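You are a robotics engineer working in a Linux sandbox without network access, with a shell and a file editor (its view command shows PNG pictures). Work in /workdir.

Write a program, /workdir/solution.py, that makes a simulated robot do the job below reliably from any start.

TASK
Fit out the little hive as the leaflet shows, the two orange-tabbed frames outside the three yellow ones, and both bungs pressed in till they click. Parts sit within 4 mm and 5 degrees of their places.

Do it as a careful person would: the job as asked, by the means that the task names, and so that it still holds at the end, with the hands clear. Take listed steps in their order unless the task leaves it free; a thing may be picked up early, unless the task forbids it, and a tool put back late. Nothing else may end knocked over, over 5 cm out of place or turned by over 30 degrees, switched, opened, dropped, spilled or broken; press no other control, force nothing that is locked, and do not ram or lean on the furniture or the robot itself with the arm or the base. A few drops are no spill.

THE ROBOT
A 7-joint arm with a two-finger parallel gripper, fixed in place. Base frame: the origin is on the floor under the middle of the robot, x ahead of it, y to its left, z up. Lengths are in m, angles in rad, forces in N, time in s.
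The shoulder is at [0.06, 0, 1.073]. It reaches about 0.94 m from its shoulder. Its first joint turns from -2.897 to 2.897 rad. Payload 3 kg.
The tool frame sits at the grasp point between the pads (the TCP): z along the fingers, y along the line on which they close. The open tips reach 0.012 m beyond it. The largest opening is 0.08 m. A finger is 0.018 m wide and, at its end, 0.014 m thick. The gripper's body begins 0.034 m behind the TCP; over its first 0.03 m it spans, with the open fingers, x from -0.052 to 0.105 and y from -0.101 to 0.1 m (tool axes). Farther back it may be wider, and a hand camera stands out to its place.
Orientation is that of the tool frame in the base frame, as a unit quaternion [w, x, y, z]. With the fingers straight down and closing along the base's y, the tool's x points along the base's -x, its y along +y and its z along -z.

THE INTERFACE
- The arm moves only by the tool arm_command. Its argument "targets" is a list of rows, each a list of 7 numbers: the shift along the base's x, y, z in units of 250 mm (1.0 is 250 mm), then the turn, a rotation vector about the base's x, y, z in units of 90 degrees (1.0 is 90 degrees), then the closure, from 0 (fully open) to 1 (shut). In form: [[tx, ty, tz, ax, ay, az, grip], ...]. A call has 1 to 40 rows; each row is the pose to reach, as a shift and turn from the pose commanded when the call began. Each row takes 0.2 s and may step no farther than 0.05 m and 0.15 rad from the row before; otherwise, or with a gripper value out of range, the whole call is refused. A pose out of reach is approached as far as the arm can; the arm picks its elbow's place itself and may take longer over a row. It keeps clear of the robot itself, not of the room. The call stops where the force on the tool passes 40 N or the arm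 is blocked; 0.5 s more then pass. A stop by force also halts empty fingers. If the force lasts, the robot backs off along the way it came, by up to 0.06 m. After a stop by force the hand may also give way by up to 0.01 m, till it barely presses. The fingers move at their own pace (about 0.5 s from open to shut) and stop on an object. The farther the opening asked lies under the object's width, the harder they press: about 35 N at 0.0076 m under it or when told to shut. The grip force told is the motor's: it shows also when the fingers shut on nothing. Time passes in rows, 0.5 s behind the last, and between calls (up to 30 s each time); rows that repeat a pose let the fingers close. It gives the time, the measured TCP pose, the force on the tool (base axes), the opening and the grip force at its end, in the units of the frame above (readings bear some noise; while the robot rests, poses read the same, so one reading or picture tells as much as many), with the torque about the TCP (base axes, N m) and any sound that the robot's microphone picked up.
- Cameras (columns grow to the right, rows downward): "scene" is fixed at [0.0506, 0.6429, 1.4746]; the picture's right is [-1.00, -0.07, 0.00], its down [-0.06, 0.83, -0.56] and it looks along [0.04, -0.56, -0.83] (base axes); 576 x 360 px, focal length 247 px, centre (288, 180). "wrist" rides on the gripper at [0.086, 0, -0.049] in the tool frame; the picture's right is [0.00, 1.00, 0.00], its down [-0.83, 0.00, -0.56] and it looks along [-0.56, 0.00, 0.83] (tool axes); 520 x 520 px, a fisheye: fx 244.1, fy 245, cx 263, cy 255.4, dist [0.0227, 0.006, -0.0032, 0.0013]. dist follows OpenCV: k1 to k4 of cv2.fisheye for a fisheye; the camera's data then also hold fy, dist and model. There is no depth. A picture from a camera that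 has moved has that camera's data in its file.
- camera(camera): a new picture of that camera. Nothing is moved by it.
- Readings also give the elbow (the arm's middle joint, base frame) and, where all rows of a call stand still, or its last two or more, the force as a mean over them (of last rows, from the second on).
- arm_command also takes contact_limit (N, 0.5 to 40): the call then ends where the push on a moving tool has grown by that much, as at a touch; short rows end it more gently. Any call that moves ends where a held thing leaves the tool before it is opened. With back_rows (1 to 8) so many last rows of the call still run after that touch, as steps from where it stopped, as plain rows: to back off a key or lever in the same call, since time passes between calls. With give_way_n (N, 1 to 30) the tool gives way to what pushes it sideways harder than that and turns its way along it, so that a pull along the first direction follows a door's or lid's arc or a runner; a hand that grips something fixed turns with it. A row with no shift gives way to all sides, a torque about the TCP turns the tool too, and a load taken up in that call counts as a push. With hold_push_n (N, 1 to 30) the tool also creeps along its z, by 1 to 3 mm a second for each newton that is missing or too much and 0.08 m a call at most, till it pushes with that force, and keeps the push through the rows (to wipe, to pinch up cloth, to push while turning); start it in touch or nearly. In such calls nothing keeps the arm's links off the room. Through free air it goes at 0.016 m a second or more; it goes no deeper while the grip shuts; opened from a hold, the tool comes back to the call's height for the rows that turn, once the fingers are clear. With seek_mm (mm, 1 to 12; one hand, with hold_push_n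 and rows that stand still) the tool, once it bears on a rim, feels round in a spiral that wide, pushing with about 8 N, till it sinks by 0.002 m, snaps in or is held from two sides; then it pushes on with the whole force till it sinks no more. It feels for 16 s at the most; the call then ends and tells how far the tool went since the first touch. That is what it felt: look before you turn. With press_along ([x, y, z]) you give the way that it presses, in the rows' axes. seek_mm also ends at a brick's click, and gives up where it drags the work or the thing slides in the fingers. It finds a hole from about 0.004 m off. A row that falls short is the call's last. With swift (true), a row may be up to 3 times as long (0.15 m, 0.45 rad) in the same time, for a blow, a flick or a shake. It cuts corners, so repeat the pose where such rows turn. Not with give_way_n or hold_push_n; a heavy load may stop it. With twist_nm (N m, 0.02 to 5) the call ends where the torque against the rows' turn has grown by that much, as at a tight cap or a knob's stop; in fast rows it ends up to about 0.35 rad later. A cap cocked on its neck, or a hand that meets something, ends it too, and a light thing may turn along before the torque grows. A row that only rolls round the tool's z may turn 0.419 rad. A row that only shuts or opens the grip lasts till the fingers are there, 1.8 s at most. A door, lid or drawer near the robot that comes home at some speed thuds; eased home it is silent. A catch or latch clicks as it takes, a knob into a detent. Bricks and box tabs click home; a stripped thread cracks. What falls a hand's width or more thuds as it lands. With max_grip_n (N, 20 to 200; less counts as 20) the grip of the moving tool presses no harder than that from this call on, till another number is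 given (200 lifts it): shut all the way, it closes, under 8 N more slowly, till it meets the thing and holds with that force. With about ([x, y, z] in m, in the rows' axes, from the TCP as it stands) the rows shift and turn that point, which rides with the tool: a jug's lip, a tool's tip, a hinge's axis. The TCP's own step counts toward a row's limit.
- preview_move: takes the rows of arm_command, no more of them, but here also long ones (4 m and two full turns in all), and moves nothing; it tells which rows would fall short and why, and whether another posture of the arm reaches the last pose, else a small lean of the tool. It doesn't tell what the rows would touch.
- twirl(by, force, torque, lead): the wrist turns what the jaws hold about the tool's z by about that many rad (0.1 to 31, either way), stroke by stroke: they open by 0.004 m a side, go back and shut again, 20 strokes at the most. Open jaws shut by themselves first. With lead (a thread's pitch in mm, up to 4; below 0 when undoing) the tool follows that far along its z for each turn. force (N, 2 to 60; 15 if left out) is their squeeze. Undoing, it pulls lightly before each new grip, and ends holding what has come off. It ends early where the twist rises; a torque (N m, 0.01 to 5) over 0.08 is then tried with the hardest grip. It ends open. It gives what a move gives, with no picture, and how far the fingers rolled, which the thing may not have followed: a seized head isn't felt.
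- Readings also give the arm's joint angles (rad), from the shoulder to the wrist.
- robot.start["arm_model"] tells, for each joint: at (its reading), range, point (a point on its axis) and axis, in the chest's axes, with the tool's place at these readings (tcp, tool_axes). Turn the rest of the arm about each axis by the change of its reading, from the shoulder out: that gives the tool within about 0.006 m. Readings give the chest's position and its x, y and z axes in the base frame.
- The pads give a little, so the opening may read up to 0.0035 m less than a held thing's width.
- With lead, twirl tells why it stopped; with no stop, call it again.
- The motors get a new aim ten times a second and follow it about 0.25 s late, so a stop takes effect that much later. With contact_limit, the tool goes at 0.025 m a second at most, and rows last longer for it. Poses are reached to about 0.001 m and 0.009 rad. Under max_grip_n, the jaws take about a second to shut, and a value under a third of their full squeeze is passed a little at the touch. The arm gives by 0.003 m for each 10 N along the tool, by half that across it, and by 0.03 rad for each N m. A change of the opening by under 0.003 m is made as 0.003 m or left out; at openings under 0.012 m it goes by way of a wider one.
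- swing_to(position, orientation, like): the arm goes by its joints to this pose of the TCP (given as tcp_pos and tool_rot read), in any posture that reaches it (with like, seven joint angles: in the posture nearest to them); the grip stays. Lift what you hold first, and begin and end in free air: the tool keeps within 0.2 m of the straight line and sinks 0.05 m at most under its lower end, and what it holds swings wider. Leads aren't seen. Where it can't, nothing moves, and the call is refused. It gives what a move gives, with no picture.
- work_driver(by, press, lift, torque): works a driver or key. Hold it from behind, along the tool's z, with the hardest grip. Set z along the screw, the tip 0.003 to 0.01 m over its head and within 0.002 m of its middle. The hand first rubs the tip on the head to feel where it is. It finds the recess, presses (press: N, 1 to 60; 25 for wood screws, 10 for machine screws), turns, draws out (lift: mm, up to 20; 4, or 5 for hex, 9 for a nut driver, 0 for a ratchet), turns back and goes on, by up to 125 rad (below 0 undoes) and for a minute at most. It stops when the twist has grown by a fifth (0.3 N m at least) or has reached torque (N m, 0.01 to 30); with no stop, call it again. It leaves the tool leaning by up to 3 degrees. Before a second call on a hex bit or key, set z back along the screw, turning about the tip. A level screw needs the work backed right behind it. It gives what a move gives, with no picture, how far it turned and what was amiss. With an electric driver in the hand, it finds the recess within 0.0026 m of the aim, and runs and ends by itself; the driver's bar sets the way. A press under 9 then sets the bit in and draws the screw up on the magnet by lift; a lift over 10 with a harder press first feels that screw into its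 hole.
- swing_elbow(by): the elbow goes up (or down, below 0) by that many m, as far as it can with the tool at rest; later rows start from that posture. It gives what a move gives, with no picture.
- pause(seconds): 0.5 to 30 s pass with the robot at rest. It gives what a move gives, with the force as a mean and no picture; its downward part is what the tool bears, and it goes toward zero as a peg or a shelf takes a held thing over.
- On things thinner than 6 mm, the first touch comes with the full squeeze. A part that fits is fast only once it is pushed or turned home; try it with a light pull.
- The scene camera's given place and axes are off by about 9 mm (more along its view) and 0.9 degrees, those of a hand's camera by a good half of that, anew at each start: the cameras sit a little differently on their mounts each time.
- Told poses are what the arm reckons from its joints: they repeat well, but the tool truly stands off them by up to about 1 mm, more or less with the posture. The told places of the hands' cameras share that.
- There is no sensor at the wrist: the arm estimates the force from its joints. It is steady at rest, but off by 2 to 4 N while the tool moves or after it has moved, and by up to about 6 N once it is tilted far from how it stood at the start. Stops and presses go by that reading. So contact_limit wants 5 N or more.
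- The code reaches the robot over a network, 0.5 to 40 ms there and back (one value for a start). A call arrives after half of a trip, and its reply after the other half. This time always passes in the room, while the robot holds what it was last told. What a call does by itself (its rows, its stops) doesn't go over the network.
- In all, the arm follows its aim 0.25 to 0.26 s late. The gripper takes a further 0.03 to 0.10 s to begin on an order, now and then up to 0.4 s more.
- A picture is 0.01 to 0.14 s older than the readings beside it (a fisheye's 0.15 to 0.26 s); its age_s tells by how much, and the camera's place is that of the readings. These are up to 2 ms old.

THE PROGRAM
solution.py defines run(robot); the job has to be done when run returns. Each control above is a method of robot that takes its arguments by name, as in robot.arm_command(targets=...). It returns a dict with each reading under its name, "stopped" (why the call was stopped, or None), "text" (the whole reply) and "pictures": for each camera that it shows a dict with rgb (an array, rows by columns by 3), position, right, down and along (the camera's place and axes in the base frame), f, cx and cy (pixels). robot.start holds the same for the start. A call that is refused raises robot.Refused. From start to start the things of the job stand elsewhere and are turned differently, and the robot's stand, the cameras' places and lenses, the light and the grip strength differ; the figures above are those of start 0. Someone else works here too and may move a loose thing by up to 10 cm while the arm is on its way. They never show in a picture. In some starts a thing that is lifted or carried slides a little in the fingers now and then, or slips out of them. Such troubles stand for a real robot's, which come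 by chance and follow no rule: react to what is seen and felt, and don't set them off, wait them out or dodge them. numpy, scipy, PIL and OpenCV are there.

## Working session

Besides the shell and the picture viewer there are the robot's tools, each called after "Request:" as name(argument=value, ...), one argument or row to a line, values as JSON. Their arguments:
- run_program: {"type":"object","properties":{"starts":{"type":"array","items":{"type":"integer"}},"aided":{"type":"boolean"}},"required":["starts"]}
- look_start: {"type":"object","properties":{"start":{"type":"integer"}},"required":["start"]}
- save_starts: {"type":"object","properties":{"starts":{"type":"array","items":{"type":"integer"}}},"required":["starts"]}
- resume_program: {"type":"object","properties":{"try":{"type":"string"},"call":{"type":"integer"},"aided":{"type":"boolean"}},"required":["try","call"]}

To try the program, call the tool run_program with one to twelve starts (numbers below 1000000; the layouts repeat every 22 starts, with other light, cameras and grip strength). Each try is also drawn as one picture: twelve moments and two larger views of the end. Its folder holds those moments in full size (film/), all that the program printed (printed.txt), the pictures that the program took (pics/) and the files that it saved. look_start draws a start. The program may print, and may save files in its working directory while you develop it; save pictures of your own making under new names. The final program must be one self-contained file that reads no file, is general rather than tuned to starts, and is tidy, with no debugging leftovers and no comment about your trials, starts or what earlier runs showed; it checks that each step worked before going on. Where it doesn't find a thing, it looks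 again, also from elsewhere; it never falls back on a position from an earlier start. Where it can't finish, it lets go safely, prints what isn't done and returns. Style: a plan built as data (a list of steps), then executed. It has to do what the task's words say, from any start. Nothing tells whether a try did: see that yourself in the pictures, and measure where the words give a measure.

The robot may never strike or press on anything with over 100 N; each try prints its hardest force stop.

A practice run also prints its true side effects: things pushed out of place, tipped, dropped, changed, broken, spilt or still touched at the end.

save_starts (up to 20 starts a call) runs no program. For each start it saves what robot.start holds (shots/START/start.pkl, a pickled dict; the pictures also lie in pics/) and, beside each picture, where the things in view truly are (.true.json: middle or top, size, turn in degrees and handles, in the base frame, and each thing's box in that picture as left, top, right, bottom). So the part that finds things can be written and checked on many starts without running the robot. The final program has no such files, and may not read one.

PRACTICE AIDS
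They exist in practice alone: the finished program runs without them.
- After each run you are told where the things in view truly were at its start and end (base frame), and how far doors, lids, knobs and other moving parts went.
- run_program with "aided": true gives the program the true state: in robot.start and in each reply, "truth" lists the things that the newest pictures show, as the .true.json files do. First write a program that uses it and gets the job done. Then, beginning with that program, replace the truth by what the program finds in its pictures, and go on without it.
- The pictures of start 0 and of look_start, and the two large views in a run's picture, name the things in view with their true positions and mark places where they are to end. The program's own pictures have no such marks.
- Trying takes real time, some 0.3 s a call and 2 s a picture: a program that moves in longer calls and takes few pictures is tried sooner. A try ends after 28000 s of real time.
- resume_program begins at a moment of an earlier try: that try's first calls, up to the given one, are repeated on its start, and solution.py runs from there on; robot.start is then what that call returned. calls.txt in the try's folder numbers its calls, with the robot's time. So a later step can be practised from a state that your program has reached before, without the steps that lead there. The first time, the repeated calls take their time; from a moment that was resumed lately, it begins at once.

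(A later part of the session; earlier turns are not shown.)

```bash
cd /workdir; cat src/f_bench.py
```

```text
# ---------------------------------------------------------------- what is on the bench

KIT = {"hive": 1, "crown board": 1, "roof": 1, "orange frame": 2, "yellow frame": 3, "grid": 1,
       "feeder": 1, "float": 1, "bung": 2, "holder": 1, "gate": 1}
HANGING = ("orange frame", "yellow frame", "grid")
RACK_PITCH = 38
WORK_AREA = np.array([(0.3, -0.42), (0.98, 0.8)])
BENCH_HEIGHT = 0.74
SWING_SAG = 40 * MM
# Where the tool goes to overlook the bench: x, y, height over the bench, yaw and lean away from the camera.
OUTLOOKS = [(0.58, -0.2, 0.3, -20, 20), (0.62, 0.0, 0.3, 0, 15), (0.74, -0.08, 0.3, 150, 10),
            (0.7, 0.26, 0.32, 175, 10), (0.56, 0.42, 0.28, 100, 15), (0.55, 0.5, 0.28, 35, 10),
            (0.56, 0.28, 0.25, 10, -15), (0.6, 0.24, 0.28, -70, 35), (0.52, 0.12, 0.24, -70, 10)]
MORE_OUTLOOKS = [(0.5, -0.3, 0.22, -90, 20), (0.76, -0.24, 0.25, 90, 15), (0.76, 0.1, 0.27, 170, 20),
                 (0.64, 0.42, 0.28, 150, 10), (0.48, 0.6, 0.24, 60, 20), (0.45, 0.3, 0.22, 30, 25)]


@dataclass(eq=False)
class Thing:
    name: str
    pose: np.ndarray
    fitted: bool = False

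    @property
    def kind(self):
        return KINDS[self.name]

    @property
    def shape(self):
        return self.kind.shape

    @property
    def big(self):
        return self.shape.radius > 0.12

    @property
    def middle(self):
        return apply(self.pose, self.shape.middle)


class Bench:
    """The things on the bench, and the looking that keeps their poses true."""

    def __init__(self, arm):
        self.arm = arm
        self.things = []
        self.mount = np.zeros(6)
        self.table, self.table_rgb = BENCH_HEIGHT, None
        self.ground, self.view = None, None
        self.held, self.in_hand, self.load_shows = None, None, True

    def named(self, name):
        return [thing for thing in self.things if thing.name == name]

    @property
    def hive(self):
        return self.named("hive")[0]

    def others(self, *leave_out):
        return [(thing.shape, thing.pose) for thing in self.things if thing not in leave_out]

    def level(self, *leave_out):
        """The height above which there is free air."""
        return max([apply(pose, shape.corners)[:, 2].max() for shape, pose in self.others(*leave_out)]
                   + [self.table + HIVE.high[2]]) + 20 * MM

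    def room(self, parts, *leave_out):
        """The clearance of placed shapes to the things."""
        return clearance(parts, self.others(*leave_out))

    def over_table(self, parts):
        return min(apply(pose, shape.corners)[:, 2].min() for shape, pose in parts) - self.table

    def on_ground(self, shape, pose, overhang=0.0):
        """Whether the shape stands within the part of the bench that was seen to bear things."""
        return (apply(pose, shape.corners)[:, :2] @ self.ground[:, :2].T + self.ground[:, 2]).max() < overhang

    def whole(self, thing):
        """The thing and all that goes along with it."""
        return [thing] + [part for part in self.things if part.fitted and thing is self.hive]

    def moved(self, thing, pose):
        change = pose @ inv(thing.pose)
        for part in self.whole(thing):
            part.pose = change @ part.pose

    def outline(self):
        """The corners of the hand and of what it holds, in the tool's frame."""
        parts = hand_parts(np.eye(4), 0.08) + ([(self.held.shape, self.in_hand)] if self.held else [])
        return np.vstack([apply(pose, shape.corners) for shape, pose in parts])

    def above(self, tool, spare=0.0):
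        """The pose straight above this one from which the hand and its load can travel."""
        return raised(tool, max(0, self.level() + spare - apply(tool, self.outline())[:, 2].min()))

    def go_to(self, tool, exactly=True):
        """Travel above all things.  The empty hand swings, which keeps the arm's posture tidy."""
        arm = self.arm
        far = apart(arm.tool, tool)[0] > 0.12 or abs(arm.spin_to(tool)) > 1 or abs(arm.joints[2]) > 0.6
        for swing in (far and not self.held, True):
            if swing:
                if self.above(arm.tool, SWING_SAG)[2, 3] > arm.tool[2, 3] + 5 * MM:
                    arm.move(self.above(arm.tool, SWING_SAG), 0.045)
                arm.swing(self.above(tool, SWING_SAG))
            if not arm.travel(tool, self.level(), self.outline(), 0.03 if self.held else 0.045):
                raise Trouble(arm.reply["stopped"])
            distance, angle = apart(arm.tool, tool)
            if not exactly or distance < 8 * MM and angle < 4 * DEG:
                return
            log("   SHORT", distance / MM, angle / DEG, arm.joints) #DEV
        raise Trouble("the arm does not get there")

    def look(self):
        picture = self.arm.robot.camera(camera="wrist")["pictures"]["wrist"]
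        self.view = View(picture, self.arm.tool, self.arm.opening, self.mount)
        if self.held:
            self.view.load = [(self.held.shape, self.find_in_hand(self.view))]
        return self.view

    def find_in_hand(self, view):
        """The pose of the held thing, which may have slid or swung in the fingers."""
        guess = view.tool @ self.in_hand
        usual = np.array([1.5 * DEG, 4 * DEG, 2 * DEG, 2.5 * MM, 0.8 * MM, 2.5 * MM])
        fits = [fit(self.held.shape, guess, [view], view.tool, usual * wider) for wider in (1, (1, 4, 3, 3, 1, 3))]
        pose, share = fits[int(fits[1][1] > fits[0][1] + 0.05)]
        log("   in hand", [round(float(q), 2) for _, q in fits], off(view.tool, pose @ inv(self.in_hand))) #DEV
        self.load_shows = share > 0.3
        if self.load_shows:
            change = inv(view.tool) @ pose @ inv(self.in_hand)
            if self.held.kind.long and abs(change[0, 3]) < 2.8 * MM:
                change[0, 3] = 0
            self.in_hand = change @ self.in_hand
        return view.tool @ self.in_hand

    def screens(self, thing):
        """The things that may hide this one."""
        return self.others(thing, self.held)

    def look_at(self, thing, upright=False, unlike=()):
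        """Go to where the camera tells the thing's pose best, and look.

        upright: its height is wanted too.  unlike: views from whose places to keep away.
        """
        places = [self.above(shift(*thing.middle) @ turn(z=yaw) @ shift(x=back) @ DOWN)
                  for yaw in np.arange(12) * np.pi / 6 for back in (0.03, -0.04, -0.1)]

        def doubt(tool):
            seen = Edges(thing.shape, thing.pose, self.view.imagined(tool), self.screens(thing), 1)
            slopes = seen.jacobian(shift(*thing.middle))[:, 2:5 + upright] / (thing.shape.radius, 1, 1, 1)[:3 + upright]
            way = np.linalg.norm(tool[:3, 3] - self.arm.tool[:3, 3]) + 0.1 * abs(self.arm.spin_to(tool))
            return np.sqrt(np.trace(inv(slopes.T @ slopes + np.eye(3 + upright)))) * (1 + way)

        places = [place for place, reached in zip(places, self.arm.reach.solve(places)[1]) if reached
                  and all(np.linalg.norm(view.imagined(place).eye - view.eye) > 60 * MM for view in unlike)]
        if places:
            self.go_to(min(places, key=doubt))
        return self.look()

    def look_around(self, thing):
        """Views of the thing from two opposite sides, so that the camera's errors cancel."""
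        pairs = [[self.above(shift(*thing.middle) @ turn(z=heading(thing.pose) + yaw + side) @ shift(x=back) @ DOWN, 20 * MM)
                  for side in (0, np.pi)] for yaw in np.array([0, 20, -20, 45, -45, 90]) * DEG for back in (0, 0.04)]
        pair = next((pair for pair in pairs if self.arm.reach.solve(pair)[1].all()), None)
        if pair is None:
            first = self.look_at(thing)
            return [first, self.look_at(thing, unlike=[first])]
        return [self.look_from(tool) for tool in sorted(pair, key=lambda tool: abs(self.arm.spin_to(tool)))]

    def look_over(self, spot):
        """Views of the surroundings of a spot from four sides."""
        reach = self.arm.reach
        spot = reach.shoulder + (spot - reach.shoulder) * np.clip(reach.radius(spot), 0.45, 0.72) / reach.radius(spot)
        places = [self.above(shift(*spot[:2], self.table + 0.22) @ turn(z=reach.azimuth(spot) + yaw) @ DOWN)
                  for yaw in np.array([-135, -45, 45, 135]) * DEG]
        places.sort(key=self.arm.spin_to, reverse=bool(self.arm.joints[6] < 0))
        return [self.look_from(tool) for tool in places]

    def look_from(self, tool):
        self.go_to(tool, exactly=False)
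        return self.look()

    def confirm(self, thing, views, astray=4 * MM, slack=0.0):
        """Whether the thing is seen close to where it is thought to be.  Its pose is corrected if off by over the slack."""
        others = self.screens(thing)
        askew = 0 if thing.kind.round and abs(thing.pose[2, 2]) > 0.99 else min(6 * DEG, astray / thing.shape.radius)
        pose, edges = fit_standing(thing.shape, thing.pose, views, others, astray, askew)
        colour = self.colour(thing.kind, pose, views, others)
        log("   confirm", thing.name, edges, colour, off(thing.pose, pose)) #DEV
        seen = edges > 0.35 and edges * colour > 0.15 or thing.big and edges > 0.6
        if seen and not thing.kind.same(pose, thing.pose, slack, slack / thing.shape.radius):
            self.moved(thing, pose)
        return seen

    def overlook(self, outlooks):
        return [self.look_from(self.above(shift(x, y, self.table + height) @ turn(z=yaw * DEG) @ turn(y=lean * DEG) @ DOWN))
                for x, y, height, yaw, lean in outlooks]

    def survey(self):
        """Calibrate the camera and find everything."""
        views = self.overlook(OUTLOOKS)
        self.take_stock(views)
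        if self.missing():
            views += self.overlook(MORE_OUTLOOKS)
            self.find_standing(views)
        if not self.named("hive"):
            raise Trouble("the hive is not to be seen")
        self.place_rack()
        feet = np.vstack([apply(pose, shape.corners)[:, :2] for shape, pose in self.others()])
        self.ground = ConvexHull(feet).equations

    def place_rack(self):
        """The rack is told by what hangs in it."""
        hanging = np.array([thing.pose for thing in self.things if thing.name in HANGING])
        if len(hanging):
            yaw = np.angle(np.exp(2j * np.arctan2(hanging[:, 1, 1], hanging[:, 0, 1])).sum()) / 2
            places = apply(turn(z=-yaw), hanging[:, :3, 3])
            middle = np.median(places[:, 0]), (places[:, 1].min() + places[:, 1].max()) / 2, self.table
            self.things.append(Thing("rack", turn(z=yaw) @ shift(*middle)))

    def take_stock(self, views):
        self.mount = mount_from_features(views)
        for view in views:
            view.set_mount(self.mount)
        spots = np.array([(x, y, self.table) for x in np.arange(0.5, 0.85, 0.01) for y in np.arange(-0.15, 0.45, 0.01)])
        self.table_rgb = np.median(np.vstack([v.sample(v.pixels(spots[v.shows(spots)])[None])[0] for v in views]), 0)
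        self.find_standing(views, ["hive"])
        if self.things:
            hive = self.hive
            hive.pose = fit(HIVE, hive.pose, views, hive.pose, (0, 0, DEG, 2 * MM, 2 * MM, 6 * MM))[0]
            self.table = hive.pose[2, 3]
            self.find_standing(views, ["crown board", "roof"])
            self.mount, poses = mount_from_edges(views, self.mount, self.others())
            for thing, pose in zip(self.things, poses):
                thing.pose = pose
            self.table = hive.pose[2, 3]
        self.find_standing(views, [name for name in self.missing() if name != "gate"])
        gate = Thing("gate", np.eye(4))
        if self.search(gate, views, WORK_AREA) and self.is_seen(gate, views):
            self.things.append(gate)
        self.find_standing(views)

    def missing(self):
        return [name for name, count in KIT.items() if len(self.named(name)) < count]

    def find_standing(self, views, names=None):
        """Find the missing things that stand or hang as usual."""
        for name in names or self.missing():
            kind, wanted = KINDS[name], KIT[name] - len(self.named(name))
            screens = [(HIVE_BLOCK, hive.pose) for hive in self.named("hive")]
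            beside = [frame.pose @ at(side * RACK_PITCH, 0, -6) for frame in self.things for side in (-1, 1)
                      if frame.name in HANGING and name == "grid"]
            guesses = beside or likely_poses(kind, kind.stowed or kind.rests[:1], views, self.table, self.table_rgb,
                                             WORK_AREA, screens, 3 + 2 * wanted)
            found = sorted((self.judge(kind, pose, views) for pose in guesses), key=lambda pair: -pair[0])
            log(name, np.array([q for q, _ in found])) #DEV
            for quality, pose in found:
                if quality > 0.2 and len(self.named(name)) < KIT[name] and self.room([(kind.shape, pose)]) > -3 * MM \
                        and not any(kind.same(pose, twin.pose, 15 * MM, np.pi) for twin in self.named(name)):
                    self.things.append(Thing(name, self.facing(pose, views) if name == "hive" else pose))

    def judge(self, kind, pose, views):
        """Fit a standing thing of that kind near the pose.  Returns how well it is seen there, and the pose."""
        others = [other for other in self.others() if gap(other, (kind.shape, pose)) > -6 * MM]
        views = best_views(kind.shape, pose, views, others)
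        pose, edges = fit_standing(kind.shape, pose, views, others, 6 * MM, 0 if kind.round else 6 * DEG)
        return edges * self.colour(kind, pose, views, others), pose

    def colour(self, kind, pose, views, others):
        """How well the kind's colours show.  Of a tilted thing, one of them may be hidden."""
        shares = [colour_share(kind.shape, pose, views, self.table_rgb, others, [c]) for c in kind.colours]
        return min(shares) if pose[2, 2] > 0.99 else colour_share(kind.shape, pose, views, self.table_rgb, others)

    def facing(self, pose, views):
        """Of the hive's two ways round, the one whose landing board and label are there."""
        def evidence(way):
            front = colour_share(HIVE_FRONT, way, views, self.table_rgb, [(HIVE_BLOCK, way)])
            way, edges = fit_standing(HIVE, way, views, (), 2 * MM, DEG)
            return edges + 0.3 * front, way
        return max(map(evidence, (pose, pose @ turn(z=np.pi))), key=lambda pair: pair[0])[1]

    def slots(self, thing):
        """The poses in which the thing may hang in the hive or in the rack."""
        if thing.name not in HANGING:
            return []
        hung = shift(z=-thing.shape.high[2])
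        return ([hive.pose @ at(x, 0, 120) @ hung for hive in self.named("hive") for x in SLOTS]
                + [rack.pose @ at(0, RACK_PITCH * k, 104) @ turn(z=np.pi / 2) @ hung
                   for rack in self.named("rack") for k in np.arange(-2.5, 3)])

    def search(self, thing, views, area, hints=()):
        """Give the thing the pose that the views speak for most, however it lies.  False if there is none."""
        kind, others = thing.kind, self.others(*self.whole(thing), self.held)
        bounds = np.c_[area, (self.table - 8 * MM, self.table + 0.22)]
        hunt = Hunt(kind, views, others, self.table, self.table_rgb, bounds)
        screens = [(HIVE_BLOCK, hive.pose) for hive in self.named("hive") if hive is not thing]
        guesses = likely_poses(kind, kind.stowed + kind.rests, views, self.table, self.table_rgb, area, screens, 6)
        if thing.name == "hive":
            guesses = [self.facing(fit_standing(HIVE, pose, views, others)[0], views) for pose in guesses[:3]]
        else:
            guesses += [*hints, *self.slots(thing), *hunt.best(14)]
        marks, found = hunt.marks(600), []
        for size, count in ((1, len(guesses)), (1.6, 3), (0.6, 2)):
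            for pose in guesses[:count]:
                self.moved(thing, pose)
                others = self.screens(thing)
                near = best_views(kind.shape, pose, views, others)
                pose, edges = fit_freely(kind, pose, near, others, size)
                shown = sum(len(visible_edges(kind.shape, pose, view, others)) for view in near)
                found.append(((edges - 0.3) * shown * np.sqrt(max(hunt.score(pose[None], marks)[0], 0.001)), pose))
            found.sort(key=lambda pair: -pair[0])
            guesses = [pose for _, pose in found]
        log("   search", thing.name, np.array([q for q, _ in found[:8]]), [np.round(apply(p, kind.shape.middle) / MM).tolist() for _, p in found[:1]]) #DEV
        if found and found[0][0] > 0:
            self.moved(thing, guesses[0])
            return True
        return False

    def is_seen(self, thing, views):
        """Whether the views show the thing where a search has put it.  If it rests as usual, it is set level."""
        kind, others = thing.kind, self.screens(thing)
        views = best_views(kind.shape, thing.pose, views, others, 5)
        pose, edges = fit_freely(kind, thing.pose, views, others, 0.6)
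        for rest in [raised(rest, self.table) for rest, _, _ in kind.landings] + self.slots(thing):
            level, lowest = (apply(one, kind.shape.corners)[:, 2].min() for one in (rest, pose))
            if abs(level - lowest) < 5 * MM and rest[2, :3] @ pose[2, :3] > np.cos(12 * DEG if kind.round else 7 * DEG):
                flush = grounded(kind.shape, turned_up(pose, rest[2, :3], kind.shape.middle), level)
                flush, share = fit_standing(kind.shape, flush, views, others, 2 * MM, 2 * DEG * (not kind.round))
                if share > edges - 0.04:
                    pose, edges = flush, share
                break
        colour = colour_share(kind.shape, pose, views, self.table_rgb, others)
        log("   seen", thing.name, edges, colour, apply(pose, kind.shape.middle) / MM, np.arccos(pose[2, 2].clip(-1, 1)) / DEG) #DEV
        self.moved(thing, pose)
        fits_in = self.room([(kind.shape, pose)], *self.whole(thing), self.held) > -6 * MM
        return fits_in and (edges > 0.45 and colour > 0.3 or edges > 0.62 and colour > 0.1)

    def find_again(self, thing, hints=()):
        """Look for a thing that is not where it was: close by first, then all over the bench."""
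        lost, views = thing.pose, self.look_over(thing.middle)
        close, nearby = (thing.middle[:2] + np.array([[-reach], [reach]]) for reach in (0.15, 0.22))
        for outlooks, area in (((), close), ((), nearby), (OUTLOOKS, WORK_AREA), (MORE_OUTLOOKS, WORK_AREA)):
            views += self.overlook(outlooks)
            if self.search(thing, views, area, hints):
                first = self.look_at(thing, upright=True)
                views += [first, self.look_at(thing, upright=True, unlike=[first])]
                if self.is_seen(thing, views):
                    return
            self.moved(thing, lost)
        raise Trouble(f"the {thing.name} is not to be seen")
```

```bash
cd /workdir; cat src/g_planner.py
```

```text
# ---------------------------------------------------------------- choosing grips and spots

STEEPEST = 62 * DEG
WRIST_RADIUS = 85 * MM
RISES = np.array([0, 7, 16, 30, 50, 80, 120]) * MM
MARGINS = np.array([8, 5, 3, 1.8, 1]) * MM


@dataclass
class Way:
    """How a thing gets to a goal: the grip, the opening to take it with, and its pose when it is let go.

    rest: its pose after that, if it isn't put in its seat.  drag: it stays on the table.
    """
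    grip: Grip
    opening: float
    goal: np.ndarray
    cost: float
    rest: np.ndarray = None
    drag: bool = False

    @property
    def final(self):
        return self.rest is None


def lean_of(tool):
    return np.arccos(np.clip(-tool[2, 2], -1, 1))


def between(a, b, share):
    return shift(*(a[:3, 3] + share * (b - a)[:3, 3])) @ turn(*(share * rotvec(b @ inv(a)))) @ shift(*-a[:3, 3]) @ a


class Planner:
    """Works out, on the models alone, what the hand can do."""

    def __init__(self, bench):
        self.bench, self.reach = bench, bench.arm.reach
        self.failures = []

    def possible(self, pose, grips):
        """The grips on a thing in that pose that come from above and keep the hand off the table."""
        rows = pose[2] @ np.array([grip.pose for grip in grips]).reshape(-1, 4, 4)
        ups = np.c_[rows[:, 0], -np.abs(rows[:, 1]), rows[:, 2]]
        fingers = (ups @ FINGER.corners.T).min(1) + ups[:, 1] * [grip.width / 2 + 3 * MM for grip in grips]
        lowest = rows[:, 3] + np.minimum(fingers, (rows[:, :3] @ PALM.corners.T).min(1))
        return list(itertools.compress(grips, (ups[:, 2] < -np.cos(STEEPEST)) & (lowest > self.bench.table + 0.8 * MM)))

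    def reachable(self, thing, pairs):
        """For each (pose, grip), whether the arm gets there, and straight up from there till all is clear."""
        level = self.bench.level(thing)
        tools = [raised(pose @ grip.pose, rise) for pose, grip in pairs
                 for rise in (0, max(level - apply(pose, thing.shape.corners)[:, 2].min(), 50 * MM))]
        if not tools:
            return []
        joints, reached = self.reach.solve(tools)
        wrists = self.reach.wrists(joints)
        for shape, pose in self.bench.others(thing):
            reached &= shape.distance(apply(inv(pose), wrists)) > WRIST_RADIUS
        return (reached & (wrists[:, 2] > self.bench.table + WRIST_RADIUS)).reshape(-1, 2).all(1)

    def opening(self, thing, pose, grip, margins=MARGINS):
        """The widest opening with which the hand gets straight down to the grip; None too if it has failed twice there."""
        path = [raised(pose @ grip.pose, rise) for rise in RISES]
        if sum(np.less(apart(path[0], failure), (8 * MM, 12 * DEG)).all() for failure in self.failures) > 1:
            return None
        own = [(thing.shape, pose)]
        if any(self.bench.room([(PALM, tool)], thing) < 2 * MM or clearance([(PALM, tool)], own) < MM for tool in path):
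            return None
        for margin in margins:
            opening = min(grip.width + 2 * margin, 0.08)
            fingers = [finger for tool in path for finger in hand_parts(tool, opening)[1:]]
            if self.bench.room(fingers, thing) > margin / 3 - 0.9 * MM and clearance(fingers, own) > -0.1 * MM:
                return opening
        return None

    def best(self, thing, start, goals, grips, spare=0.25, most_spin=7.0):
        """The best way from the start to one of the goals, each given as (pose, cost); None if there is none."""
        grips = self.possible(start, grips)
        grips = list(itertools.compress(grips, self.reachable(thing, [(start, grip) for grip in grips])))
        options = sorted(((grip.cost + cost + lean_of(start @ grip.pose) ** 2 + 3 * lean_of(goal @ grip.pose) ** 2, goal, grip)
                          for goal, cost in goals for grip in self.possible(goal, grips)), key=lambda option: option[0])
        best, openings = None, {}
        for first in range(0, len(options), 60):
            batch = options[first:first + 60]
            for cost, goal, grip in itertools.compress(batch, self.reachable(thing, [option[1:] for option in batch])):
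                if best and best.cost < cost + spare:
                    return best
                if grip not in openings:
                    openings[grip] = self.opening(thing, start, grip)
                if openings[grip] and self.opening(thing, goal, grip, MARGINS[-1:]):
                    spin = np.ptp(self.reach.solve([start @ grip.pose, goal @ grip.pose])[0][:, 6])
                    cramped = max(0.0, 8 * MM - self.bench.room([(PALM, start @ grip.pose)], thing))
                    cost += 0.03 * spin + 0.04 * (2 * MARGINS[0] + grip.width - openings[grip] + 2 * cramped) / MM
                    if spin < most_spin and (not best or cost < best.cost):
                        best = Way(grip, openings[grip], goal, cost)
        return best

    def usable(self, thing, poses, grips, most=None):
        """The grips with which the hand can hold the thing in one of these poses."""
        pairs = [(pose, grip) for pose in poses for grip in self.possible(pose, grips)]
        found = []
        for pose, grip in itertools.compress(pairs, self.reachable(thing, pairs)):
            if grip not in found and self.opening(thing, pose, grip, MARGINS[-1:]):
                found.append(grip)
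                if len(found) == most:
                    break
        return found

    def seats(self, step, base):
        """The poses in which the step's part may be let go, each with a cost."""
        return [(raised(base @ step.seat @ turn(x=step.slant) @ twin, fall), fall / 0.02)
                for twin in KINDS[step.part].twins for fall in np.arange(step.fall, -MM, -2.5 * MM)]

    def upright(self, step, grips):
        """The grips with which the step's part can be put in without the hand leaning too far."""
        return [grip for grip in grips if grip.square and lean_of(step.seat @ grip.pose) < step.lean]

    def next_move(self, thing, step):
        """The way to the thing's seat, or else to a spot from which it can be taken anew.

        Only if the usual grips won't do, any grip is tried, with all that the step allows at need.
        """
        return (self.first_move(thing, step, thing.kind.grips, 1)
                or self.first_move(thing, replace(step, **step.at_need), thing.kind.all_grips, 3))

    def first_move(self, thing, step, grips, most):
        """The first move of a plan that sets the thing down as seldom as it can, and `most` times at the most."""
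        seats = self.seats(step, self.bench.named(step.base)[0].pose)
        way = self.best(thing, thing.pose, seats, self.upright(step, grips))
        if way:
            return way
        now = self.usable(thing, [thing.pose], grips)
        then = self.usable(thing, [seat for seat, _ in seats], self.upright(step, grips), 250)
        for _ in range(most if now else 0):
            landings = [(raised(rest, self.bench.table), raised(tilted, self.bench.table), cost)
                        for rest, tilted, cost in thing.kind.landings]
            landings = [landing for landing in landings if self.possible(landing[0], then)]
            way = self.halfway(thing, landings, now, then)
            if way:
                return way
            then = list({grip: None for _, tilted, _ in landings for grip in self.possible(tilted, grips)
                         if grip.square and grip not in now})
        return None

    def halfway(self, thing, landings, now, then):
        """The way to a free spot where the thing is put with one of the first grips and taken with one of the second."""
        options = []
        for rest, tilted, cost in landings:
            put, take = (self.likeliest(pose, self.possible(pose, grips)) for pose, grips in ((tilted, now), (rest, then)))
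            if put:
                hardship = sum(grip.cost + lean_of(pose @ grip.pose) ** 2 for pose, grip in ((tilted, put[0]), (rest, take[0])))
                options.append((cost + hardship, cost, rest, tilted, put, take))
        for _, extra, rest, tilted, put, take in sorted(options, key=lambda option: option[0])[:5]:
            ways = []
            for cost, spot in self.spots(thing, rest, 2500 if thing.big else 400):
                free = [grip for grip in take if self.bench.room([(PALM, spot @ grip.pose)], thing) > 8 * MM]
                onward = free and self.best(thing, spot, [(spot, 0)], free)
                way = onward and self.to_spot(thing, spot @ inv(rest) @ tilted, put)
                if way:
                    ways.append(replace(way, rest=spot, cost=way.cost + extra + cost + onward.cost))
                    if len(ways) == 8:
                        break
            if ways:
                return min(ways, key=lambda way: way.cost)
        return None

    def likeliest(self, pose, grips):
        return sorted(grips, key=lambda grip: grip.cost + lean_of(pose @ grip.pose) ** 2)[:16]

    def to_spot(self, thing, spot, grips):
        """The way to a spot on the table.  Big things that stand on it are dragged, if nothing is in their path."""
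        if thing.big and abs(apply(thing.pose - spot, thing.shape.corners)[:, 2]).max() < 6 * MM:
            path = [between(thing.pose, spot, share) for share in np.linspace(0, 1, 9)]
            whole = self.bench.whole(thing)
            least = min(self.bench.room([(thing.shape, thing.pose)], *whole) - MM, 4 * MM)
            if self.bench.room([(thing.shape, pose) for pose in path], *whole) > least:
                planner = self.supposing({part: raised(part.pose, -1) for part in whole if part is not thing})
                way = planner.best(thing, thing.pose, [(spot, 0)], grips, most_spin=2.8)
                if way and all(self.bench.room([(PALM, pose @ way.grip.pose)], *whole) > 2 * MM for pose in path):
                    return replace(way, rest=spot, drag=True)
            return None
        return self.best(thing, thing.pose, [(spot, 0)], [grip for grip in grips if grip.square])

    def spots(self, thing, rest, most=2500):
        """Poses in this rest with room around them, each with a cost: the freest and nearest first."""
        bench, big = self.bench, thing.big
        others = bench.others(*bench.whole(thing))
        grid = np.stack(np.meshgrid(*[np.arange(low, high, 0.02) for low, high in WORK_AREA.T], [0.0]), -1).reshape(-1, 3)
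        grid = grid[self.reach.radius(grid) > 0.42]
        taken = cKDTree(np.vstack([apply(pose, shape.face)[::3, :2] for shape, pose in others]))
        free, way = taken.query(grid[:, :2])[0], np.linalg.norm((grid - thing.middle)[:, :2], axis=1)
        far = np.maximum(self.reach.radius(grid) - 0.7, 0)
        costs = 5 * way + 3 * far if big else way + 3 * far - 6 * np.minimum(free, 0.15)
        yaws = np.array([0, 15, -15, 30, -30, 50, -50, 70, -70, 90, -90] if big else range(-180, 180, 30)) * DEG
        order = [(cost + abs(yaw) * (0.6 if big else 0.03), k, yaw)
                 for k, cost in enumerate(costs) if free[k] > 0.045 and (way[k] < 0.25 or not big) for yaw in yaws]
        for cost, k, yaw in sorted(order):
            spot = shift(*grid[k]) @ turn(z=heading(thing.pose) + yaw) @ rest
            if bench.on_ground(thing.shape, spot, 10 * MM) and clearance([(thing.shape, spot)], others) > 10 * MM:
                yield cost, spot
                most -= 1
                if not most:
                    return

    def way_out(self, thing, hand):
        """The shift that gets the thing, and the hand that holds it, free of its neighbours: None if straight up will do."""
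        def ease(way):
            parts = [(shape, shift(*(way * far)) @ pose) for shape, pose in [(thing.shape, thing.pose), *hand] for far in RISES[1:]]
            return min(self.bench.room(parts, thing), 0) + 4 * MM * way[2]
        axes = [axis * np.sign(axis[2]) for axis in thing.pose[:3, :3].T if 0.5 < abs(axis[2]) < 0.99]
        best = max(axes, key=ease, default=None)
        return shift(*(best * 70 * MM)) if axes and ease(best) > ease(np.array([0, 0, 1.0])) else None

    def supposing(self, poses):
        """A planner for the bench with some things at other poses."""
        bench = copy.copy(self.bench)
        bench.things = [Thing(thing.name, poses[thing]) if thing in poses else thing for thing in bench.things]
        return Planner(bench)

    def hinders(self, hive, step, todo):
        """Whether the hive, at that pose, has the step's seat out of reach or is in the way of taking its part."""
        bench = self.bench
        poses = {thing: hive @ inv(bench.hive.pose) @ thing.pose for thing in bench.whole(bench.hive)}
        for earlier in todo[:todo.index(step) + 1]:
            thing = next((thing for thing in bench.named(earlier.part) if thing not in poses), None)
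            base = next((poses[base] for base in bench.named(earlier.base) if base in poses), None)
            if thing is None or base is None:
                return False
            if earlier is not step:
                poses[thing] = base @ earlier.seat
        planner, grips = self.supposing(poses), thing.kind.grips
        sources = [thing.pose] + [raised(rest, bench.table) for rest in thing.kind.stowed or thing.kind.rests[:2]]
        brought = [grip for pose in sources for grip in self.possible(pose, self.upright(step, grips))]
        if not planner.usable(thing, [seat for seat, _ in self.seats(step, base)], list(dict.fromkeys(brought)), 1):
            return True
        without = self.supposing({key: raised(pose, -1) for key, pose in poses.items()})
        return not planner.usable(thing, [thing.pose], grips, 1) and bool(without.usable(thing, [thing.pose], grips, 1))

    def hive_move(self, urgent, todo):
        """If the hive hinders an urgent step, the least drag that cures it: best for all steps still to do."""
        hive = self.bench.hive
        hindered = [step for step in urgent if self.hinders(hive.pose, step, todo)]
        if not hindered:
            return None
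        ways, covered = [], any(board.fitted for board in self.bench.named("crown board"))
        for _, spot in self.spots(hive, raised(hive.kind.rests[0], self.bench.table)):
            way = self.to_spot(hive, spot, KNOB_GRIPS if covered else hive.kind.grips)
            if way and way.drag and not any(self.hinders(spot, step, todo) for step in dict.fromkeys(hindered + urgent)):
                ways.append((sum(self.hinders(spot, step, todo) for step in todo), way))
                if ways[-1][0] == 0 or len(ways) == 12:
                    break
        return min(ways, key=lambda pair: pair[0], default=(0, None))[1]
```

```bash
cd /workdir; cat src/h_job.py src/i_plan.py
```

```text
# ---------------------------------------------------------------- doing a step

ATTEMPTS = 14
INSERTIONS = 12
# What is tried in turn while a part meets something on its way in: shifts (mm) and a turn (degrees) at the seat.
NUDGES = [(0, 0, 0), (0, 0, 0), (0, 1.4, 0), (0, -1.4, 0), (-1.6, 0, 0), (1.6, 0, 0), (0, 0, 0.6), (0, 0, -0.6),
          (2, 2, 0), (-2, -2, 0), (2, -2, 0), (-2, 2, 0)]


def away_from_touch(shape, seat, tipping):
    """A part that meets a rim is tipped up on that side.  The level direction away from there, if the tipping shows."""
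    axis = seat[:3, :3] @ rotvec(tipping)
    away = np.array([axis[1], -axis[0], 0])
    return unit(away) if np.ptp(apply(seat, shape.corners) @ away) > 3.6 * MM else None


class Job:
    """Takes, carries and fits the parts, and checks each of these."""

    def __init__(self, robot, plan):
        self.arm = Arm(robot)
        self.bench = Bench(self.arm)
        self.planner = Planner(self.bench)
        self.plan, self.done = plan, {}
        self.taken = self.way = self.origin = None

    def todo(self):
        return [step for step in self.plan if step not in self.done]

    def base(self, step):
        return self.bench.named(step.base)[0]

    def do(self, step):
        """Carry out a step, unless earlier ones turn out to want doing again."""
        log("==", step.words, self.arm.reply["time_s"]) #DEV
        if step.covers and not self.review():
            return
        for _ in range(ATTEMPTS):
            thing, way = self.choose(step)
            log("  way", thing.name, way.final, way.drag, lean_of(thing.pose @ way.grip.pose) / DEG, lean_of(way.goal @ way.grip.pose) / DEG, way.grip.width / MM, way.opening / MM, way.goal[:3, 3] / MM, np.arccos(way.goal[2, 2].clip(-1, 1)) / DEG, way.grip in thing.kind.grips) #DEV
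            try:
                self.bring(thing, way, step)
            except Trouble as trouble:
                print(f"{step.words}: {trouble}")
                log("  TROUBLE", trouble) #DEV
                self.recover(thing)
                if thing.name == step.part and not step.press and self.near_seat(thing, step):
                    self.check(thing, step)
            if step in self.done:
                return
        raise Trouble(f"no success in {ATTEMPTS} attempts")

    def choose(self, step):
        """The next thing to move, and how.  If the hive has to move, it had best do so before it is covered."""
        bench, todo = self.bench, self.todo()
        way = self.planner.hive_move(todo if step.covers else [step], todo)
        if way:
            return bench.hive, way
        for look_again in (False, True):
            loose = [thing for thing in bench.named(step.part) if not thing.fitted]
            if not loose:
                loose = [Thing(step.part, bench.hive.pose)]
                bench.find_again(loose[0])
                bench.things += loose
            elif look_again:
                self.planner.failures.clear()
                thing = self.taken if self.taken in loose else loose[0]
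                bench.find_again(thing)
                self.locate_neighbours(thing)
            ways = [(thing, way) for thing in loose for way in [self.planner.next_move(thing, step)] if way]
            if ways:
                return min(ways, key=lambda pair: (pair[0] is not self.taken, not pair[1].final, pair[1].cost))
        raise Trouble(f"there is no way to bring the {step.part} to its place")

    def bring(self, thing, way, step):
        """Move the thing that way, unless a last look shows that the way has to be planned anew."""
        base, measured = self.base(step), way.final and step.blind
        on_top = thing.middle[2] > apply(base.pose, base.shape.high)[2]
        if measured and not (self.measure(base, on_top) and self.measure(thing)):
            return
        if not self.hover(thing, way, 3 * MM if measured else 0):
            return
        self.take(thing, way)
        if way.final:
            self.put_in(thing, way, step)
            if not self.check(thing, step):
                raise Trouble(f"the {thing.name} does not sit in its place")
        else:
            (self.drag if way.drag else self.put_down)(thing, way)
            self.locate(thing)

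    def locate(self, thing):
        if not self.bench.confirm(thing, [self.bench.look_at(thing)]):
            self.bench.find_again(thing)

    def locate_neighbours(self, thing):
        """A thing that fell may have pushed others aside."""
        for other in self.bench.things:
            if other is not thing and other.kind.grips and not other.fitted \
                    and gap((thing.shape, thing.pose), (other.shape, other.pose), 50 * MM) < 50 * MM:
                try:
                    self.locate(other)
                except Trouble as trouble:
                    print(trouble)

    def measure(self, thing, covered=False):
        """Get the thing's pose as exactly as can be.  False if it had to be looked for; a covered thing never is."""
        if self.bench.confirm(thing, self.bench.look_around(thing), 2.5 * MM) or covered:
            return True
        self.bench.find_again(thing)
        return False

    def hover(self, thing, way, slack):
        """Go above the grip, and see whether the thing is still where the way was planned from."""
        arm, bench, planned = self.arm, self.bench, thing.pose
        arm.asked = way.opening
        over = bench.above(raised(thing.pose @ way.grip.pose, 50 * MM))
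        bench.go_to(over)
        if not bench.confirm(thing, [bench.look()], slack=slack):
            self.locate(thing)
        if not thing.kind.same(planned, thing.pose, 8 * MM, 8 * DEG):
            return False
        thing.pose = thing.kind.nearest(thing.pose, planned)
        if apart(arm.tool, over)[0] > 5 * MM:
            bench.go_to(over)
        return True

    def take(self, thing, way):
        arm, bench, grip = self.arm, self.bench, way.grip
        tool = thing.pose @ grip.pose
        self.taken, self.way, self.origin = thing, way, thing.pose
        arm.settle(raised(tool, arm.tool[2, 3] - tool[2, 3]))
        if arm.lower(tool, 25 * MM) > 3 * MM:
            log("   met at", off(tool, arm.tool), arm.reply["force"], arm.reply["wrist_torque"]) #DEV
            self.planner.failures.append(tool)
            raise Trouble(f"the hand met something on its way to the {thing.name}")
        if thing.kind.long and lengthwise(thing.shape, thing.pose, bench.look()) > 9 * MM:
            self.planner.failures.append(tool)
            raise Trouble(f"the {thing.name} is no longer where it was")
        arm.set_opening(0.0 if grip.square else grip.width - 2.5 * MM)
        log("   grip", arm.opening / MM, arm.reply["grip_force"], off(tool, arm.tool)) #DEV
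        if not self.holds() or arm.opening > grip.width + 3 * MM:
            arm.set_opening(way.opening)
            self.planner.failures.append(tool)
            raise Trouble(f"the fingers missed the {thing.name}")
        bench.held, bench.in_hand = thing, inv(grip.pose)
        out = self.planner.way_out(thing, hand_parts(tool, grip.width))
        if out is not None:
            log("   out", out[:3, 3] / MM) #DEV
            arm.feel(out @ arm.tool, 15.0)
            self.must_hold()

    def carry_over(self, goal):
        """Bring the held thing straight above the goal, and look at it there."""
        self.bench.go_to(self.bench.above(raised(goal @ inv(self.bench.in_hand), 20 * MM)))
        self.must_hold()
        return self.bench.look()

    def holds(self):
        return self.arm.opening > max(self.way.grip.width - 5 * MM, 1.2 * MM)

    def must_hold(self):
        if not self.holds():
            raise Trouble(f"the {self.bench.held.name} slipped out of the fingers")

    def sink(self, goal, gently, beyond):
        """Lower the held thing to the goal, and a little beyond if it isn't borne there.  Returns the height left."""
        arm, tool = self.arm, goal @ inv(self.bench.in_hand)
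        arm.settle(raised(tool, arm.tool[2, 3] - tool[2, 3]))
        left = arm.lower(raised(tool, -beyond), gently + beyond) - beyond
        self.must_hold()
        return left

    def release(self):
        """Open as far as there is room, and rise."""
        arm, bench, thing = self.arm, self.bench, self.bench.held
        grip = Grip(inv(bench.in_hand), self.way.grip.width, 0)
        bench.moved(thing, arm.tool @ bench.in_hand)
        bench.held = None
        arm.set_opening(self.planner.opening(thing, thing.pose, grip, MARGINS[1:]) or grip.width + 2.5 * MM)
        arm.move(raised(arm.tool, 25 * MM), 0.01)
        self.rise()

    def rise(self):
        self.arm.move(self.bench.above(self.arm.tool), rest=2)

    def put_down(self, thing, way):
        self.carry_over(way.goal)
        left = self.sink(way.goal, 15 * MM, 1.0 * MM)
        log("   put down", left / MM) #DEV
        if left > 6 * MM:
            raise Trouble(f"something is in the way of the {thing.name}")
        self.release()
        self.bench.moved(thing, way.rest)

    def drag(self, thing, way):
        arm, start, goal = self.arm, self.arm.tool, way.goal
        tool = goal @ inv(thing.pose) @ start
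        distance, angle = apart(start, tool)
        count = int(max(distance / (4.5 * MM), angle / (1.5 * DEG))) + 1
        path = [between(thing.pose, goal, share) @ inv(thing.pose) @ start for share in np.arange(1, count + 1) / count]
        arm.run(path + [tool] * 2, contact_limit=22.0)
        log("   dragged", off(tool, arm.tool), arm.reply["force"], arm.opening / MM) #DEV
        self.bench.in_hand = inv(start) @ thing.pose
        self.release()
        level = turned_up(thing.pose, goal[2, :3], thing.shape.middle)
        self.bench.moved(thing, grounded(thing.shape, level, self.bench.table))

    def put_in(self, thing, way, step):
        bench = self.bench
        base = self.base(step)
        seat = inv(base.pose) @ way.goal
        fall = (seat - step.seat)[2, 3]
        self.arm.clicked = False
        nudges, nudge = iter(NUDGES), None
        for _ in range(INSERTIONS):
            before = bench.in_hand
            view = self.carry_over(base.pose @ seat)
            away = None if nudge is None else away_from_touch(thing.shape, seat, inv(before) @ bench.in_hand)
            nudge = np.array(next(nudges), float) if away is None else nudge + 0.9 * away
            if not step.blind and not self.sight(base, view):
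                continue
            goal = base.pose @ at(*nudge[:2], 0) @ seat @ turn(z=nudge[2] * DEG)
            hand = hand_parts(goal @ inv(bench.in_hand), way.grip.width - 2 * MM)
            if not bench.load_shows or bench.room(hand, thing) < -2.5 * MM:
                raise Trouble(f"the {thing.name} has shifted too far in the fingers")
            free = step.entry - fall + 4 * MM
            if step.aside and self.sink(raised(goal, free) @ shift(y=-step.aside), 0, 0) > 3 * MM:
                continue
            left = self.sink(goal, free, 0.0 if fall > MM else 2 * MM)
            log("   left", nudge, left / MM, self.arm.reply["force"], self.arm.reply["wrist_torque"]) #DEV
            if step.blind and left > 3 * MM: keep = bench.in_hand; bench.look(); log("   goal", goal[:3, 3] / MM, heading(goal) / DEG); bench.in_hand = keep #DEV
            if step.press and left < 10 * MM:
                self.arm.press()
                left = (self.arm.tool @ bench.in_hand - goal)[2, 3]
                log("   pressed", left / MM, self.arm.clicked) #DEV
            if left < step.home or step.press and self.arm.clicked:
                return self.release()
        raise Trouble(f"the {thing.name} does not go in")

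    def sight(self, base, view):
        """Correct the pose of what takes the part.  False if it had to be looked for."""
        hive = self.bench.hive
        if any(self.bench.confirm(thing, [view], 3 * MM) for thing in dict.fromkeys([base, hive])):
            return True
        self.bench.find_again(hive)
        return False

    def near_seat(self, thing, step):
        return thing.kind.same(thing.pose, self.base(step).pose @ step.seat, 5 * MM, 6 * DEG)

    def sits(self, thing, step, views):
        """Whether the views show the thing in the step's seat."""
        kind = thing.kind
        seat = kind.nearest(self.base(step).pose @ step.seat, thing.pose)
        spread = np.array([1.5 * DEG, 1.5 * DEG, 1.5 * DEG * (not kind.round), 1.5 * MM, 1.5 * MM, 3 * MM])
        pose, share = fit(kind.shape, seat, views, seat @ shift(*kind.shape.middle), spread, self.bench.screens(thing))
        log("   sits", thing.name, share, off(seat, pose)) #DEV
        sunk = np.clip((seat - pose)[2, 3], 0, 3 * MM)
        thing.pose = seat
        return share > 0.35 and kind.same(raised(pose, sunk), seat, 3.5 * MM, 4.5 * DEG)

    def check(self, thing, step):
        """See that the part sits in its place; if the first look doesn't show that, look from the best place."""
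        bench, views = self.bench, []
        thing.pose = thing.kind.nearest(self.base(step).pose @ step.seat, thing.pose)
        for from_here in (not step.fall, False):
            views.append(bench.look() if from_here else bench.look_at(thing, upright=True, unlike=views))
            if not step.blind:
                bench.confirm(self.base(step), views, 2 * MM)
            if self.sits(thing, step, views):
                self.done[step], thing.fitted = thing, True
                return True
        return False

    def review(self):
        """Before the hive is covered: whether all its parts still sit.  The steps of the others are to do again."""
        bench, count = self.bench, len(self.done)
        views = bench.look_around(bench.hive)
        if not bench.confirm(bench.hive, views):
            bench.find_again(bench.hive)
            views = bench.look_around(bench.hive)
        for step, thing in list(self.done.items()):
            if not self.sits(thing, step, views) and not self.check(thing, step):
                print(f"{step.words}: the {thing.name} has left its place")
                del self.done[step]
                thing.fitted = False
                bench.find_again(thing)
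        return len(self.done) == count

    def put_back(self):
        """Lower the held thing to where it was taken, as level as the arm can; else right where it is."""
        arm, bench = self.arm, self.bench
        tools = [between(self.origin @ inv(bench.in_hand), self.origin @ self.way.grip.pose, share)
                 for share in np.linspace(0, 1, 6)]
        goal = tools[arm.reach.solve(tools)[1].argmax()] @ bench.in_hand
        try:
            self.carry_over(goal)
        except Trouble:
            self.must_hold()
            goal = grounded(bench.held.shape, arm.tool @ bench.in_hand, bench.table)
        self.sink(goal, 0.1, 1.0 * MM)

    def let_go(self):
        """Put back what the hand still holds, and rise with open fingers."""
        arm, bench = self.arm, self.bench
        if bench.held and self.holds() and not self.way.drag:
            try:
                self.put_back()
            except Trouble as trouble:
                print(f"On the way back: {trouble}")
        if bench.held and self.holds():
            self.release()
        elif bench.held:
            bench.moved(bench.held, arm.tool @ bench.in_hand)
            bench.held = None
        self.rise()
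        arm.asked = 0.08

    def recover(self, thing):
        """After trouble: free the hand and find out where the thing is now."""
        self.let_go()
        self.bench.find_again(thing, [self.origin] if thing is self.taken else [])

    def stand_clear(self):
        self.let_go()
        self.arm.move(raised(self.arm.tool, 50 * MM))


# ---------------------------------------------------------------- the job

@dataclass(eq=False)
class Step:
    """One part and its seat in the frame of the thing that takes it.

    entry: how high above its seat the part is free.  blind: the part hides its seat from the camera.
    lean: how far the hand may lean.  aside: how far the part keeps off the wall down to its entry.
    slant: how it leans on its way in.  fall: how far it may slide home by itself.  press: it has to click.
    home: how close to its seat it has to be felt.
    covers: it hides the parts that went in before.  at_need: looser figures, for when there is no way otherwise.
    """
    words: str
    part: str
    base: str
    seat: np.ndarray
    entry: float
    blind: bool = False
    lean: float = 21 * DEG
    aside: float = 0.0
    slant: float = 0.0
    fall: float = 0.0
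    home: float = 3 * MM
    press: bool = False
    covers: bool = False
    at_need: dict = field(default_factory=dict)


LEANING = {"lean": 50 * DEG, "fall": 10 * MM}
PLAN = [
    Step("orange frame in slot 1", "orange frame", "hive", at(-93, 0, 26), 82 * MM, at_need=LEANING),
    Step("orange frame in slot 5", "orange frame", "hive", at(23, 0, 26), 82 * MM, at_need=LEANING),
    Step("yellow frame in slot 2", "yellow frame", "hive", at(-64, 0, 26), 82 * MM, at_need=LEANING),
    Step("yellow frame in slot 3", "yellow frame", "hive", at(-35, 0, 26), 82 * MM, at_need=LEANING),
    Step("yellow frame in slot 4", "yellow frame", "hive", at(-6, 0, 26), 82 * MM, at_need=LEANING),
    Step("grid beside the frames", "grid", "hive", at(47.5, 0, 20), 88 * MM, at_need=LEANING),
    Step("feeder behind the grid", "feeder", "hive", at(82.4, 0, 68), 40 * MM),
    Step("float in the feeder", "float", "feeder", at(0, 0, 4), 38 * MM, home=10 * MM),
    Step("gate in front of the entrance", "gate", "hive", at(0, -70.3, 14), 39 * MM,
         lean=41 * DEG, aside=8 * MM, slant=2.5 * DEG, fall=20 * MM, at_need={"lean": 56 * DEG}),
    Step("crown board on the hive", "crown board", "hive", at(0, 0, 122), 12 * MM, blind=True, covers=True),
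    Step("first bung pressed in", "bung", "crown board", at(-70, 0, 1), 10 * MM, press=True),
    Step("second bung pressed in", "bung", "crown board", at(70, 0, 1), 10 * MM, press=True),
    Step("roof on top", "roof", "hive", at(0, 0, 118), 38 * MM, blind=True, lean=41 * DEG),
]


def run(robot):
    job = Job(robot, PLAN)
    try:
        job.bench.survey()
        for _ in range(2 * len(PLAN)):
            if job.todo():
                import pickle; pickle.dump(dict(things=[(t.name, t.pose, t.fitted) for t in job.bench.things], mount=job.bench.mount, table=job.bench.table, rgb=job.bench.table_rgb, ground=job.bench.ground, time=job.arm.reply["time_s"], asked=job.arm.asked, reach=job.arm.reach.__dict__), open(f"state{PLAN.index(job.todo()[0])}.pkl", "wb")) #DEV
                job.do(job.todo()[0])
    except Trouble as trouble:
        print(f"Stopped: {trouble}.")
    try:
        job.stand_clear()
    except Trouble as trouble:
        print(f"The hand could not stand clear: {trouble}.")
    print(f"Not done: {'; '.join(step.words for step in job.todo())}." if job.todo() else "The hive is fitted out.")
```

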